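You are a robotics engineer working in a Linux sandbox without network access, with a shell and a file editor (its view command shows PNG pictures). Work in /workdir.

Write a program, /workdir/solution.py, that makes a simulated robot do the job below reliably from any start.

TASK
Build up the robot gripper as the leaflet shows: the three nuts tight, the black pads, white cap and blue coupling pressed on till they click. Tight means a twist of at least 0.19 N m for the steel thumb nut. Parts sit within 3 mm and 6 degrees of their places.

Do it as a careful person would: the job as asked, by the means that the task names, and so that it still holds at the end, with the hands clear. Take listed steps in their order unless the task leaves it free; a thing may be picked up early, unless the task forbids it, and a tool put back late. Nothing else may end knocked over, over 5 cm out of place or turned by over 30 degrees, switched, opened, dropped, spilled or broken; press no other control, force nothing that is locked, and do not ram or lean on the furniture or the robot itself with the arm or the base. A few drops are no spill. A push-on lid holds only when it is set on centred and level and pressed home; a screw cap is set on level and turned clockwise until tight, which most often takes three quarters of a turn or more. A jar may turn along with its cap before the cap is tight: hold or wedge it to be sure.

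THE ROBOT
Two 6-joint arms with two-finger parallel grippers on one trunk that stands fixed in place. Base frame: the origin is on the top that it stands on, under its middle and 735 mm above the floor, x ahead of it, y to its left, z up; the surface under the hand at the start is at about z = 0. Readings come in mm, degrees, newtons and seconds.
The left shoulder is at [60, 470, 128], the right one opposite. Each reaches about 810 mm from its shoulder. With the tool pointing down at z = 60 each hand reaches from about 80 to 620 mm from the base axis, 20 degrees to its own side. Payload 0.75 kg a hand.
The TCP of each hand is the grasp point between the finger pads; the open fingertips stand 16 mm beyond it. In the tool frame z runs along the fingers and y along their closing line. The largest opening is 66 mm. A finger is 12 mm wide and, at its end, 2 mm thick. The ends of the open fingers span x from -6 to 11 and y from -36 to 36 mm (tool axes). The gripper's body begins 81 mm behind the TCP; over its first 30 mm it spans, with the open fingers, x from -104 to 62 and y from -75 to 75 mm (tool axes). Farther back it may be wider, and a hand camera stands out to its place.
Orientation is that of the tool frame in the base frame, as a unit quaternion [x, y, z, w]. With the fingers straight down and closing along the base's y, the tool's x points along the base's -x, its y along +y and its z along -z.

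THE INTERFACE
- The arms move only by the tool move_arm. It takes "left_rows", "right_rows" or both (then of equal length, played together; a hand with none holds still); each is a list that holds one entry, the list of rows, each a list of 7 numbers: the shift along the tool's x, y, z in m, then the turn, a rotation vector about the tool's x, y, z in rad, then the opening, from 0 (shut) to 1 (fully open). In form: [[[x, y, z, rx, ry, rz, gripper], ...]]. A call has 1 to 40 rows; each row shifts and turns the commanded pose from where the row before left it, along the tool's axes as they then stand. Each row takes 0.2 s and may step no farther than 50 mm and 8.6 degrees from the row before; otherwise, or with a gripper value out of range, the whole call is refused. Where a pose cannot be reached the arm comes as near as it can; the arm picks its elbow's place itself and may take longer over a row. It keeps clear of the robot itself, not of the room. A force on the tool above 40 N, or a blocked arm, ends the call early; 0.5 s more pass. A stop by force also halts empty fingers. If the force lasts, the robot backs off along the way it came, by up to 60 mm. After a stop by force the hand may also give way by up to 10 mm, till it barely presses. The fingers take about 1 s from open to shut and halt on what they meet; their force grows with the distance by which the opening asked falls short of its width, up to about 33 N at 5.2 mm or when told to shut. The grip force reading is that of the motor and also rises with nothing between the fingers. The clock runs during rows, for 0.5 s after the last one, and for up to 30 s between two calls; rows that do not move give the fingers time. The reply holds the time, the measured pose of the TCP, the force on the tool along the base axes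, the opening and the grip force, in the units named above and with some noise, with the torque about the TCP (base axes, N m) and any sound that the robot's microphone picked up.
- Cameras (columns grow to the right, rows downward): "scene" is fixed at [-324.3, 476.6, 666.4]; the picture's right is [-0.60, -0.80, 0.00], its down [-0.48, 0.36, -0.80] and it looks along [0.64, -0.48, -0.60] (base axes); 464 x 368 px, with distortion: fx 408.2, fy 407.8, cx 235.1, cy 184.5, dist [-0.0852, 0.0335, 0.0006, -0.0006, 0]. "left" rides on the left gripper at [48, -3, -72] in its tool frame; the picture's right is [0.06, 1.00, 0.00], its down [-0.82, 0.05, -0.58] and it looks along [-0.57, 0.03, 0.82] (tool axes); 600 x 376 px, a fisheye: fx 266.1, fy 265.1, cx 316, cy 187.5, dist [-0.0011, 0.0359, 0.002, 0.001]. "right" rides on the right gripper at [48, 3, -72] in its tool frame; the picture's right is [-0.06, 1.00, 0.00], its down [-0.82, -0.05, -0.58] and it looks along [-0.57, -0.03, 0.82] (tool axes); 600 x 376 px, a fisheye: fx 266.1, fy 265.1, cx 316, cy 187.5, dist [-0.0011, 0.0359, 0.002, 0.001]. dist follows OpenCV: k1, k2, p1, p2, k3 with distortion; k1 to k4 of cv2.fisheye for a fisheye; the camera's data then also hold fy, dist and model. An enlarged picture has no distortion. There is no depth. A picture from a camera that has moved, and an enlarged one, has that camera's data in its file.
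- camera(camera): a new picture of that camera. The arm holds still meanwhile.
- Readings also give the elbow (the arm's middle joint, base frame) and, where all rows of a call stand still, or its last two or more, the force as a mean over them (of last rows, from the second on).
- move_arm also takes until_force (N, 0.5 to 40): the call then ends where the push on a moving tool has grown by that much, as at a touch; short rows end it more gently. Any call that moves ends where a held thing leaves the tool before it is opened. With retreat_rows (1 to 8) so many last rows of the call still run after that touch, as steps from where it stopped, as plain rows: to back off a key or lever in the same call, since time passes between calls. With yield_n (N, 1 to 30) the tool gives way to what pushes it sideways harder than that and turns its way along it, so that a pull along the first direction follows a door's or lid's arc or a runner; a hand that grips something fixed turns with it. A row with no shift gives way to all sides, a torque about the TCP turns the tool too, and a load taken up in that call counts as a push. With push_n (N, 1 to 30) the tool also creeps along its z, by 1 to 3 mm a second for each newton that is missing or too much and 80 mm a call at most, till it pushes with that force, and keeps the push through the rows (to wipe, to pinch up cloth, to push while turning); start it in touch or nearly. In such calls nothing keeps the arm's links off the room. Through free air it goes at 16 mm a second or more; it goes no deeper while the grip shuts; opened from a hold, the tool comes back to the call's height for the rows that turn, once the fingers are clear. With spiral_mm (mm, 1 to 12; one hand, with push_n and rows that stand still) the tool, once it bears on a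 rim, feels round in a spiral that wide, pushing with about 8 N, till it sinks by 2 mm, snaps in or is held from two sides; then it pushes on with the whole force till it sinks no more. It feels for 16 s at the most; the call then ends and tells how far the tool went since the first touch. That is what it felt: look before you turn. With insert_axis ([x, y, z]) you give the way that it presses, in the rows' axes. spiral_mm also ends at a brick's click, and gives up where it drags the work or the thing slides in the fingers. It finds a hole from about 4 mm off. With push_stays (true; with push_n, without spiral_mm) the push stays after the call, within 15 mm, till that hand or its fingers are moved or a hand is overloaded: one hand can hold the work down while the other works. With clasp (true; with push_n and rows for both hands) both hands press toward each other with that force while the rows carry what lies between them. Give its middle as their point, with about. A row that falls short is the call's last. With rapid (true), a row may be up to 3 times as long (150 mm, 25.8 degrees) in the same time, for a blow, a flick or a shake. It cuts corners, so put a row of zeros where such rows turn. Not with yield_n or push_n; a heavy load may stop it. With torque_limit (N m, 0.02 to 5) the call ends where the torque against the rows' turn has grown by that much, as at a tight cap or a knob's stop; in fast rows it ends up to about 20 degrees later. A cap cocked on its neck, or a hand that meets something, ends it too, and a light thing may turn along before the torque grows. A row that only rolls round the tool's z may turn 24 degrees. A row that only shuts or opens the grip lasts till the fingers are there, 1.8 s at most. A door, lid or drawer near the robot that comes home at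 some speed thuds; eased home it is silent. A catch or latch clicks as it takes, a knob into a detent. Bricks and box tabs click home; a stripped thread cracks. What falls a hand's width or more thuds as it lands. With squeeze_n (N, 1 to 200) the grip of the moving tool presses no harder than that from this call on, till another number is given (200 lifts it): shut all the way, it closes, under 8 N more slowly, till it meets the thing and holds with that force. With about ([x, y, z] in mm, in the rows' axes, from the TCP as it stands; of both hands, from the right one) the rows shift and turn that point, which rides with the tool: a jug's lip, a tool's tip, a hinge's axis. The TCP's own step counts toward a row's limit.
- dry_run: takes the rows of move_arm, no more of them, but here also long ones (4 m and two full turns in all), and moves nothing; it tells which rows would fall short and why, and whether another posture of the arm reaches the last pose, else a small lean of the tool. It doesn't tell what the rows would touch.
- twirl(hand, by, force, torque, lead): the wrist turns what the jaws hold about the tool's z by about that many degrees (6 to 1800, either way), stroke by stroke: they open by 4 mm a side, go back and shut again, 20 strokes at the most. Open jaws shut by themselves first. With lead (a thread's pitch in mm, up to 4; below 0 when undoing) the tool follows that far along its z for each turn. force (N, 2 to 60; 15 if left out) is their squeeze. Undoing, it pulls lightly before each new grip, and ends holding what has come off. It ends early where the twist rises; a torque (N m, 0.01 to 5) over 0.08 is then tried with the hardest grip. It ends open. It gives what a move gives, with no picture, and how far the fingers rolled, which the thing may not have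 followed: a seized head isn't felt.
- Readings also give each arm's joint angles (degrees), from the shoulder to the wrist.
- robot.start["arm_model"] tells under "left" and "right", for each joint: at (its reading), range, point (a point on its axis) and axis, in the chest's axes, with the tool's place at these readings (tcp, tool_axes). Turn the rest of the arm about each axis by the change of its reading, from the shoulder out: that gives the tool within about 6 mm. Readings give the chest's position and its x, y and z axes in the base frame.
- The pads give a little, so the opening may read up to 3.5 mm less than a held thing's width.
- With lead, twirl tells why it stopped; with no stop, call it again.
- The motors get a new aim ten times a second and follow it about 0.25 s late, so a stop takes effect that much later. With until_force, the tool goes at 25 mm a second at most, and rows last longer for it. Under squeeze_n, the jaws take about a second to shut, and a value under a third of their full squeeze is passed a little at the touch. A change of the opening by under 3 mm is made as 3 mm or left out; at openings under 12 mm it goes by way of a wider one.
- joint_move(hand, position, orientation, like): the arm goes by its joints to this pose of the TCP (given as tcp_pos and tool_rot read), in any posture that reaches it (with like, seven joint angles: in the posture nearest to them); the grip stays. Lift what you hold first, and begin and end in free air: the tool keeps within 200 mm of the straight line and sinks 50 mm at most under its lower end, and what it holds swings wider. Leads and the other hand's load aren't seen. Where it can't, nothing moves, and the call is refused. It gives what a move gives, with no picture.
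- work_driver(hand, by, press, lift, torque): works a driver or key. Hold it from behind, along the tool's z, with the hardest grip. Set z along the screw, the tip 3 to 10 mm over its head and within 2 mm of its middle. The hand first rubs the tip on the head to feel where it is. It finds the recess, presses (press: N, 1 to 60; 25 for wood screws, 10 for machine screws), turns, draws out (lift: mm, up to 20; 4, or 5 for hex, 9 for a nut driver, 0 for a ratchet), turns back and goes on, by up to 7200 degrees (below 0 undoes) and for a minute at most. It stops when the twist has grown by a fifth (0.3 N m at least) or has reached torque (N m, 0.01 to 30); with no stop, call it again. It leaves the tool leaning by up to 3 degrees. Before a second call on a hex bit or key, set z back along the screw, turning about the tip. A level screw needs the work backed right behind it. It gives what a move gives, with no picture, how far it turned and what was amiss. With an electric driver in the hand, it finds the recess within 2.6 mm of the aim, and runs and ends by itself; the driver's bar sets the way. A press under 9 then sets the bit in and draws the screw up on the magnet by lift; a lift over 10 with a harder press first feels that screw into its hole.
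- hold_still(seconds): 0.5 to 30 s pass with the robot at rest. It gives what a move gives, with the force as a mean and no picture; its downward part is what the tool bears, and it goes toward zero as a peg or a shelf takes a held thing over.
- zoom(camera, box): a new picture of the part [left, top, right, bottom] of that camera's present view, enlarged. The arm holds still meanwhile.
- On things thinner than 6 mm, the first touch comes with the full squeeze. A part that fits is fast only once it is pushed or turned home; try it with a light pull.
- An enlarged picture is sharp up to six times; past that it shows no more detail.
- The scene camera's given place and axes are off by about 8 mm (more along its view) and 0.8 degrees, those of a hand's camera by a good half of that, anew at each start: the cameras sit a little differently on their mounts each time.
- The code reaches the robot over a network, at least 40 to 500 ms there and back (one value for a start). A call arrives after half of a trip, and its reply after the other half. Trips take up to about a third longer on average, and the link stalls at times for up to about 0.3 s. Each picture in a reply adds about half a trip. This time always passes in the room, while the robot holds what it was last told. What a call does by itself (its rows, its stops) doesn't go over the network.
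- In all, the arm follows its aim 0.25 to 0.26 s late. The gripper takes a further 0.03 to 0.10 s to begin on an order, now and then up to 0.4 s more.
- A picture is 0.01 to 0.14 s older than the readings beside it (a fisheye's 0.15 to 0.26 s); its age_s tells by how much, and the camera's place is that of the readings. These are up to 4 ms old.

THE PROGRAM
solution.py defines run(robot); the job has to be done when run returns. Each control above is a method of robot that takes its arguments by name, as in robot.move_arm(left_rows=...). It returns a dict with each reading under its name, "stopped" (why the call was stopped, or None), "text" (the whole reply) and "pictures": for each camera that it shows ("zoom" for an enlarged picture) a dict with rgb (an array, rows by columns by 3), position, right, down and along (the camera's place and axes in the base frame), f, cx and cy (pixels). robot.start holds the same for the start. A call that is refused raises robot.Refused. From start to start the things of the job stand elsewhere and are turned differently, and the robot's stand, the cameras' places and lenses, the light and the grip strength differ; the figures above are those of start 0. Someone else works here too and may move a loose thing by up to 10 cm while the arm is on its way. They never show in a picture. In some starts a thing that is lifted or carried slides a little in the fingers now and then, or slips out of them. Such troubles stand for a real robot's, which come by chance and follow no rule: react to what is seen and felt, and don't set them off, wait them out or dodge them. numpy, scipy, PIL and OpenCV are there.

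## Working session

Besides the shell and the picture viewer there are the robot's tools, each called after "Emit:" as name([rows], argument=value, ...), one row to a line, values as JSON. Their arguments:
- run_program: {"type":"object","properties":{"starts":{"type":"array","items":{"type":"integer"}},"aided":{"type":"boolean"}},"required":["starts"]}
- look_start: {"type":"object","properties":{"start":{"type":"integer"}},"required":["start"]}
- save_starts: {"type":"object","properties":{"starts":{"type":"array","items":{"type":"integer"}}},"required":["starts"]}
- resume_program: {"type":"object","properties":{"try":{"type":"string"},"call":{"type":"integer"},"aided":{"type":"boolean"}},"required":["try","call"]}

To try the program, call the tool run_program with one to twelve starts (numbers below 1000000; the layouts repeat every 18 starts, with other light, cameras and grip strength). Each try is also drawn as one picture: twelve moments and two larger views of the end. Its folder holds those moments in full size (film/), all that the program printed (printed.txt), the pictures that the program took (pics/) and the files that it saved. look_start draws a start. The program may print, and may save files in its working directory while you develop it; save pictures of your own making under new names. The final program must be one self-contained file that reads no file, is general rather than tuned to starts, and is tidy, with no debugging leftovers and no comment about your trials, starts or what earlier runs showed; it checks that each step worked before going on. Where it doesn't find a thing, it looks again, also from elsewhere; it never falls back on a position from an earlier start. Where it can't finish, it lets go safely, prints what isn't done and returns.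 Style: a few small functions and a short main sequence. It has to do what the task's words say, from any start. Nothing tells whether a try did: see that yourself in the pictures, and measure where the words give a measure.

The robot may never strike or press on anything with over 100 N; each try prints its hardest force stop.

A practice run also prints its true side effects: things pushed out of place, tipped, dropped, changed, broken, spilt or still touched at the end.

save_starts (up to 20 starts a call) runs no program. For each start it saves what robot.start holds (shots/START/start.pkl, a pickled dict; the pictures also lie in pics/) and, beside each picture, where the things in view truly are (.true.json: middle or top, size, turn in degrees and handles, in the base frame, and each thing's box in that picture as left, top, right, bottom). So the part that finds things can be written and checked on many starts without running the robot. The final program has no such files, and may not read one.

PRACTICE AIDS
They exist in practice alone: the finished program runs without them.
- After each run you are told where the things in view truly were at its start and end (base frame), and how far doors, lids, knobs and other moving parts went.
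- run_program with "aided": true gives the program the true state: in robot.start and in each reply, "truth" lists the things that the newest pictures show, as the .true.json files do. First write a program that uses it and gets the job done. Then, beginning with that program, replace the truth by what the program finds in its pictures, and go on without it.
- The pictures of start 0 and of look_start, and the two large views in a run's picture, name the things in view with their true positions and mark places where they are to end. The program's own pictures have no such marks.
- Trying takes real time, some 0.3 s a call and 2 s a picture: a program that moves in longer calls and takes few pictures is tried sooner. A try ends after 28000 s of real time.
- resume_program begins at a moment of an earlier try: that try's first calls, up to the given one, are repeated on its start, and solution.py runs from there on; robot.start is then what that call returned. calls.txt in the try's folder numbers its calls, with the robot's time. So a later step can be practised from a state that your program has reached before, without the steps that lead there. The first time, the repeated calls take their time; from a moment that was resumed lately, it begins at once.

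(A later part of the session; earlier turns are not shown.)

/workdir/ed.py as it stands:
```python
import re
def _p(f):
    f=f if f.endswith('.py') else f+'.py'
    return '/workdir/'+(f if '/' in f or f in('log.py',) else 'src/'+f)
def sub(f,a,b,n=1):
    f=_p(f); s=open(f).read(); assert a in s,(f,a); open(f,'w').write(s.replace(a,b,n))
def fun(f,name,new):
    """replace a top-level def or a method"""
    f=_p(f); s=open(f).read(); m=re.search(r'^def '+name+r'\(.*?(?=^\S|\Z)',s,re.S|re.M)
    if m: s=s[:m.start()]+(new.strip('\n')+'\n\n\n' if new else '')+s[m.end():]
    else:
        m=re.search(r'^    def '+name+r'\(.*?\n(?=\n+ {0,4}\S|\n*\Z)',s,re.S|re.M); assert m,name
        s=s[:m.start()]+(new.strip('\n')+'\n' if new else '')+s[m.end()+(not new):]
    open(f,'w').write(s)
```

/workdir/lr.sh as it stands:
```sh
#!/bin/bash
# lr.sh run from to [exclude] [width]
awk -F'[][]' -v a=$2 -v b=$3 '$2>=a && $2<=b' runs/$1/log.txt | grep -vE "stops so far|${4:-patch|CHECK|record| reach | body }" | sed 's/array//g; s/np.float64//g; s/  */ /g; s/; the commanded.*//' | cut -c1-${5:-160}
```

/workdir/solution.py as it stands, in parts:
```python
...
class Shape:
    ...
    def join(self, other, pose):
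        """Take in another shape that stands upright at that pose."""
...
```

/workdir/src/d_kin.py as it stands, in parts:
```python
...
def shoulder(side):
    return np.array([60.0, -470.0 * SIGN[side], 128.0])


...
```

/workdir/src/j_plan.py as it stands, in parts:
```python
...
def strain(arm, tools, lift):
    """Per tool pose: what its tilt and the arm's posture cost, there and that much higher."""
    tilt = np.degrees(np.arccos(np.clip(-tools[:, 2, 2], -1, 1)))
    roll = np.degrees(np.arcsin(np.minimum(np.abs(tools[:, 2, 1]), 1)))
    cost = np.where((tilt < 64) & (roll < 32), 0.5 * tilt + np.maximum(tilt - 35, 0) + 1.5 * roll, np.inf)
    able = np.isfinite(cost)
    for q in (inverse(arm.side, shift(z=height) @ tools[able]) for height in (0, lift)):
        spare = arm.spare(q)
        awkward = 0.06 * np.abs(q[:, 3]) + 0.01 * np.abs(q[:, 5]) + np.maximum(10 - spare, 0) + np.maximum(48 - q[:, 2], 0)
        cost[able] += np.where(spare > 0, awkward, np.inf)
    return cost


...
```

```bash
cd /workdir && python3 - <<'E'
from ed import *
sub('j_plan','''    cost = np.where((tilt < 64) & (roll < 32), 0.5 * tilt + np.maximum(tilt - 35, 0) + 1.5 * roll, np.inf)
''','''    off_foot = np.hypot(*(tools[:, :2, 3] - 12 * tools[:, :2, 2] - shoulder(arm.side)[:2]).T)
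    cost = 0.5 * tilt + np.maximum(tilt - 35, 0) + 1.5 * roll + 6 * np.maximum(150 - off_foot, 0)
    cost[(tilt > 64) | (roll > 32) | (off_foot < 134)] = np.inf
''')
E
./lr.sh 031_start48 878 942 "reach\|patch\|body\|push" 150 | head -70
```

```text
[878] body [ 0.13 -0.23 0.43 -0.04 0.01 -0.13] 0.83
[878] off [-0.64 -0.72 10.8 -0.28 -0.02 0.36]
[879] reach [ 0.81 -0.03 0.41] 0.27
[880] reach [ 0.94 -0.9 0.4 ] 0.27
[881] reach [-0.43 -1.66 -1.22] 0.28
[882] reach [0.52 1.12 0.2 ] 0.16
[883] reach [-0.24 1.5 2. ] 0.06
[884] reach [ 0.94 -0.15 -0.8 ] 0.19
[885] held [(([ 0. , -0. , 0.03, -0.01, 0.07, -0.02]), 0.84), (([ 0. , -0. , 0.03, -0.01, 0.08, -0.01]), 0.84)]
[886] body [ 0.03 0.13 0.35 -0.08 -0.02 -0.01] 0.83
[886] off [-0.98 0.28 2.75 -0.12 0.04 0.15]
[887] reach [-0. -0.39 -0.05] 0.18
[888] body [ 0.46 -0.49 0.23 -0.08 -0.03 -0.06] 0.82
[888] off [ 0.47 -0.12 3.57 -0.16 0.08 0.04]
[889] lower 6.6 [-0.42 0.75 8.95 0.55 0.36] [-1.5, 0.0, 4.6] False
[890] lower 0.5 [-0.43 1.45 8.68 1.06 0.03] [-4.8, -7.0, 10.4] False
[891] push [-0.64 0.93 10.85] 113.7 [-4.9, -5.6, 12.3] False
[892] push [-0.53 1.09 13.71] 113.6 [-5.3, -7.0, 16.5] False
[892] BLOCKED
[894] held [(([-0.04, -0.04, 0.19, -0.14, -0.16, -0.19]), 0.84), (([-0.1 , -0.07, 0.37, -0.1 , 0.04, -0.12]), 0.84)]
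[895] body [-0.32 0.41 0.2 -0.03 -0.04 0. ] 0.81
[895] off [ 0.12 2.1 3.79 0.87 -0.22 -0.19]
[896] reach [ 0.24 -0.36 0.06] 0.13
[897] held [(([-0.02, -0.01, 0.05, 0.05, 0.05, 0.06]), 0.84), (([-0.04, -0.03, 0.17, 0.09, 0.26, 0.13]), 0.85)]
[898] body [-0.11 0.02 0.41 -0.07 -0.04 0.02] 0.8
[898] off [-0.41 0.34 3.3 -0.02 0.14 0. ]
[899] lower 6.6 [0.91 0.03 9.06 0.26 0.16] [-1.6, -2.0, 5.3] False
[900] lower 0.5 [0.69 0.97 8.8 1.02 0.38] [-2.6, -1.8, 10.4] False
[901] push [-0.31 0.93 10.79] 113.9 [-4.0, -4.2, 13.7] False
[902] push [-0.41 1.09 13.66] 113.8 [-5.7, -6.0, 14.8] False
[902] BLOCKED
[904] held [(([-0.02, -0.01, 0.06, 0.01, -0.04, 0.02]), 0.85), (([-0.05, -0.02, 0.16, 0.05, 0.1 , 0.06]), 0.85)]
[905] body [-0.02 0.14 0.48 -0.04 -0.04 -0.04] 0.82
[905] off [ 0.42 1.25 3.24 0.53 -0.01 -0.01]
[906] reach [ 0.95 0.9 -0.11] 0.28
[907] reach [-0.61 -0.33 -0.63] 0.21
[908] reach [ 0.36 -1.07 -0.23] 0.23
[909] reach [-0.15 -0.38 -0.04] 0.15
[910] held [(([ 0.01, -0.01, -0. , 0.07, 0. , 0.1 ]), 0.85), (([-0. , -0.02, 0.05, 0.1 , 0.1 , 0.14]), 0.85)]
[911] body [ 0.1 -0.12 0.45 -0.07 -0.01 0.02] 0.81
[911] off [ 0.26 0.21 3.51 -0.11 -0.01 -0.13]
[912] lower 6.6 [0.1 0.74 8.69 0.21 0.24] [-1.3, -0.3, 3.6] False
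[913] lower 0.5 [0.24 1.26 8.43 1.07 0.11] [-4.1, -1.8, 9.7] False
[914] push [-0.21 0.99 10.62] 113.9 [-5.3, -3.5, 12.2] False
[915] push [-0.09 1.25 13.49] 113.8 [-5.6, -7.1, 14.7] False
[915] BLOCKED
[917] held [(([-0.02, -0.01, 0.14, -0.04, -0.39, -0.06]), 0.84), (([-0.03, -0. , 0.11, -0.06, -0.5 , -0.08]), 0.84)]
[918] body [ 0.03 0.27 -0.13 -0.08 -0.08 0.35] 0.79
[918] off [ 0.47 1.58 4.64 0.65 -0.39 -0.15]
[919] reach [-0.6 0.88 0.58] 0.25
[920] reach [0.16 0.51 1.1 ] 0.23
[921] held [(([ 0. , 0.01, -0.05, 0.04, -0.06, 0.05]), 0.84), (([ 0.02, 0.02, -0.11, 0.02, -0.14, 0.02]), 0.84)]
[922] body [-0.27 -0.38 0.22 -0.05 -0.02 -0.36] 0.82
[922] off [-0.31 -1.09 4.31 0.01 0.15 -0.17]
[923] reach [0.38 0.54 0.61] 0.19
[924] reach [-0.1 0.77 -0.6 ] 0.11
[925] reach [ 0.55 -0.19 -0.4 ] 0.26
[926] body [ 0.05 -0.08 0.2 -0.23 0.14 -0.7 ] 0.79
[926] off [-0.41 -0.13 3.2 0.03 0.23 0.13]
[927] lower 6.6 [0.71 0.49 8.86 0.13 0.51] [-1.1, 0.5, 3.5] False
[928] lower 0.5 [0.83 1.12 8.51 0.99 0.75] [-2.3, -1.8, 7.5] False
[929] push [ 0.41 0.65 10.17] 113.4 [-3.8, -3.7, 10.8] False
[930] push [-0.08 0.69 13.12] 113.4 [-5.1, -4.5, 14.0] False
[930] BLOCKED
[932] held [(([ 0.02, 0. , -0.05, 0.04, -0.14, 0.06]), 0.84), (([ 0.05, 0.02, -0.16, 0.01, -0.29, 0.02]), 0.84)]
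[933] body [ 0.16 0.2 0.3 -0.03 -0.01 0.73] 0.81
[933] off [ 0.22 2.44 4.63 0.82 -0.36 -0.03]
[934] reach [ 0.31 -0.08 1.11] 0.25
[935] held [(([-0.02, -0.03, 0.07, 0.06, 0.04, 0.08]), 0.85), (([-0.05, -0.05, 0.21, 0.11, 0.25, 0.16]), 0.85)]
[936] body [ 0.17 0.18 -0.16 -0. -0.09 0.46] 0.76
```

```bash
cd /workdir && for r in 48:860:985 51:940:1075; do IFS=: read s a b <<< $r; echo "--- $s"; awk -v a=$a -v b=$b -F'[][]' '$2>=a && $2<=b' runs/031_start$s/log.txt | grep -E "==|seen|shut|lower [67]|BLOCK|MISHAP|record (red|black)|inspect|snap" | sed 's/  */ /g' | cut -c1-140; done; echo; for d in runs/03[01]_*; do awk '/==/{k=$3" "$4} /BLOCKED/{print k}' $d/log.txt; done | sort | uniq -c
```

```text
--- 48
[862] inspect [-0.09 -0.15 0.32 0.14 -0.14 -0. ] 0.85 0.92 28
[862] == black pad black pad 1 right 81 [ 444.64 -110.45 7.92]
[864] seen 0.85 [ 444.72 -111.17 7.65] right cost 81 g0 w16.5 take 30 tilt 38 open 12 put 52 tilt 52 open 12
[872] shut 15.0 of 16.5 33.0 off [ 0.3 0.83 -0.37]
[889] lower 6.6 [-0.42 0.75 8.95 0.55 0.36] [-1.5, 0.0, 4.6] False
[892] BLOCKED
[899] lower 6.6 [0.91 0.03 9.06 0.26 0.16] [-1.6, -2.0, 5.3] False
[902] BLOCKED
[912] lower 6.6 [0.1 0.74 8.69 0.21 0.24] [-1.3, -0.3, 3.6] False
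[915] BLOCKED
[927] lower 6.6 [0.71 0.49 8.86 0.13 0.51] [-1.1, 0.5, 3.5] False
[930] BLOCKED
[937] lower 6.6 [ 0.38 0.41 9.12 0.06 -0.26] [-0.3, 0.9, 4.3] False
[939] BLOCKED
[940] MISHAP the part does not go into its seat
[950] == black pad black pad 1 right 77 [ 90. -240. 8.15]
[952] seen 0.83 [ 92.06 -240.1 7.98] right cost 77 g0 w16.5 take 25 tilt 38 open 12 put 52 tilt 52 open 12
[959] shut 15.0 of 16.5 33.1 off [-0.15 1.37 0.42]
[970] lower 6.6 [ 0.09 -0.44 7.52 0.07 0.37] [-0.1, 2.4, 3.2] False
[976] TEXT heard: snap
[980] inspect [ 0.08 -0.14 0.05 0.07 0.63 0. ] 0.76 0.96 55
[980] record red finger 1 [-0.36 -0.13 0. -0. 0. -1.18] 0.0
[980] record black pad 1 [-0.11 0.09 0.02 0. 0. -1.18] 0.75
[980] == black pad black pad 2 right 95 [ 399.59 -181.67 6.95]
[982] seen 0.87 [ 398.74 -181.58 7.18] right cost 91 g0 w16.5 take 22 tilt 30 open 12 put 70 tilt 60 open 8
--- 51
[943] shut 15.1 of 16.5 32.8 off [-0.02 0.31 0.41]
[966] lower 6.6 [ 0.03 0.33 8.38 -0.04 0.57] [1.6, -0.2, 3.5] False
[969] BLOCKED
[977] lower 6.6 [0.96 1.46 9.47 0.56 0.03] [0.5, -0.6, 3.2] False
[979] BLOCKED
[995] lower 6.6 [ 1.04 1.49 9.66 0.48 -0.03] [1.9, 1.5, 4.1] False
[998] BLOCKED
[1008] lower 6.6 [ 1.09 0.89 9.28 0.6 -0.21] [0.1, 0.2, 3.0] False
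[1011] BLOCKED
[1022] lower 6.6 [ 1.06 0.52 8.85 0.47 -0.04] [-0.8, -0.6, 3.2] False
[1025] BLOCKED
[1026] MISHAP the part does not go into its seat
[1035] == black pad black pad 1 left 75 [130. 60. 8.15]
[1038] seen 0.88 [131.44 59.79 8.13] left cost 75 g0 w16.5 take 23 tilt 38 open 12 put 52 tilt 52 open 12
[1045] shut 15.3 of 16.5 33.4 off [-0.26 0.03 0.98]
[1062] lower 6.6 [ 0.58 -0.74 8.84 -0.29 -0.31] [0.9, -0.8, 2.7] False
[1068] TEXT heard: snap
[1072] inspect [-0.14 -0.19 0.12 0.68 -0.31 -0. ] 0.76 0.99 51
[1072] record red finger 1 [ 0.97 -0.03 0.05 0.01 0. -2.23] 0.0
[1072] record black pad 1 [-0.21 -0.4 0.01 0. 0. 0.02] 0.76
[1072] == black pad black pad 2 left 86 [442.38 165.51 8.49]
[1074] seen 0.87 [442.52 165.75 8.96] left cost 85 g0 w16.5 take 56 tilt 52 open 12 put 29 tilt 38 open 12

     11 base jaw
     17 black pad
      2 blue coupling
      6 brass dowel
      2 red finger
     12 spring spring
     12 thumb nut
```

```bash
cd /workdir && grep -l spiral *.py src_bak*/*.py runs/*/solution.py 2>/dev/null | head; cat > t56.py <<'E'
import glob,re,numpy as np,collections
rows=collections.defaultdict(list)
for d in sorted(glob.glob('runs/03[01]_*')):
    L=open(d+'/log.txt').read().splitlines(); kind=None; cur=None; seq=[]
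    for l in L+['==']:
        if '==' in l or 'MISHAP' in l:
            if seq: rows[kind].append((d[-2:],seq[0][0],len(seq),sum(s[1] for s in seq))); seq=[]
            if '==' in l and len(l)>3: kind=' '.join(l.split()[2:4]); 
        if ' off [' in l and 'shut' not in l: cur=None
        if ' lower ' in l and cur is None: cur=[int(l[1:l.index(']')]),0]; seq.append(cur)
        if 'BLOCKED' in l: seq[-1][1]=1
for k,v in rows.items(): print(k,len(v),collections.Counter(x[3] for x in v),[x for x in v if x[3]>1])
E
python3 t56.py
```

```text
runs/024_start4/solution.py
base jaw 71 Counter({0: 64, 1: 4, 2: 2, 3: 1}) [('19', 125, 3, 2), ('38', 117, 4, 3), ('39', 92, 3, 2)]
brass dowel 69 Counter({0: 63, 1: 6}) []
red finger 67 Counter({0: 66, 2: 1}) [('19', 351, 3, 2)]
thumb nut 62 Counter({0: 58, 5: 2, 1: 2}) [('20', 465, 5, 5), ('20', 546, 5, 5)]
spring spring 17 Counter({0: 14, 5: 2, 2: 1}) [('20', 1127, 2, 2), ('34', 802, 5, 5), ('34', 973, 5, 5)]
yellow star 15 Counter({0: 15}) []
blue coupling 15 Counter({0: 14, 2: 1}) [('37', 832, 3, 2)]
white cap 13 Counter({0: 13}) []
black pad 39 Counter({0: 34, 5: 3, 1: 2}) [('21', 859, 5, 5), ('48', 889, 5, 5), ('51', 966, 5, 5)]
```

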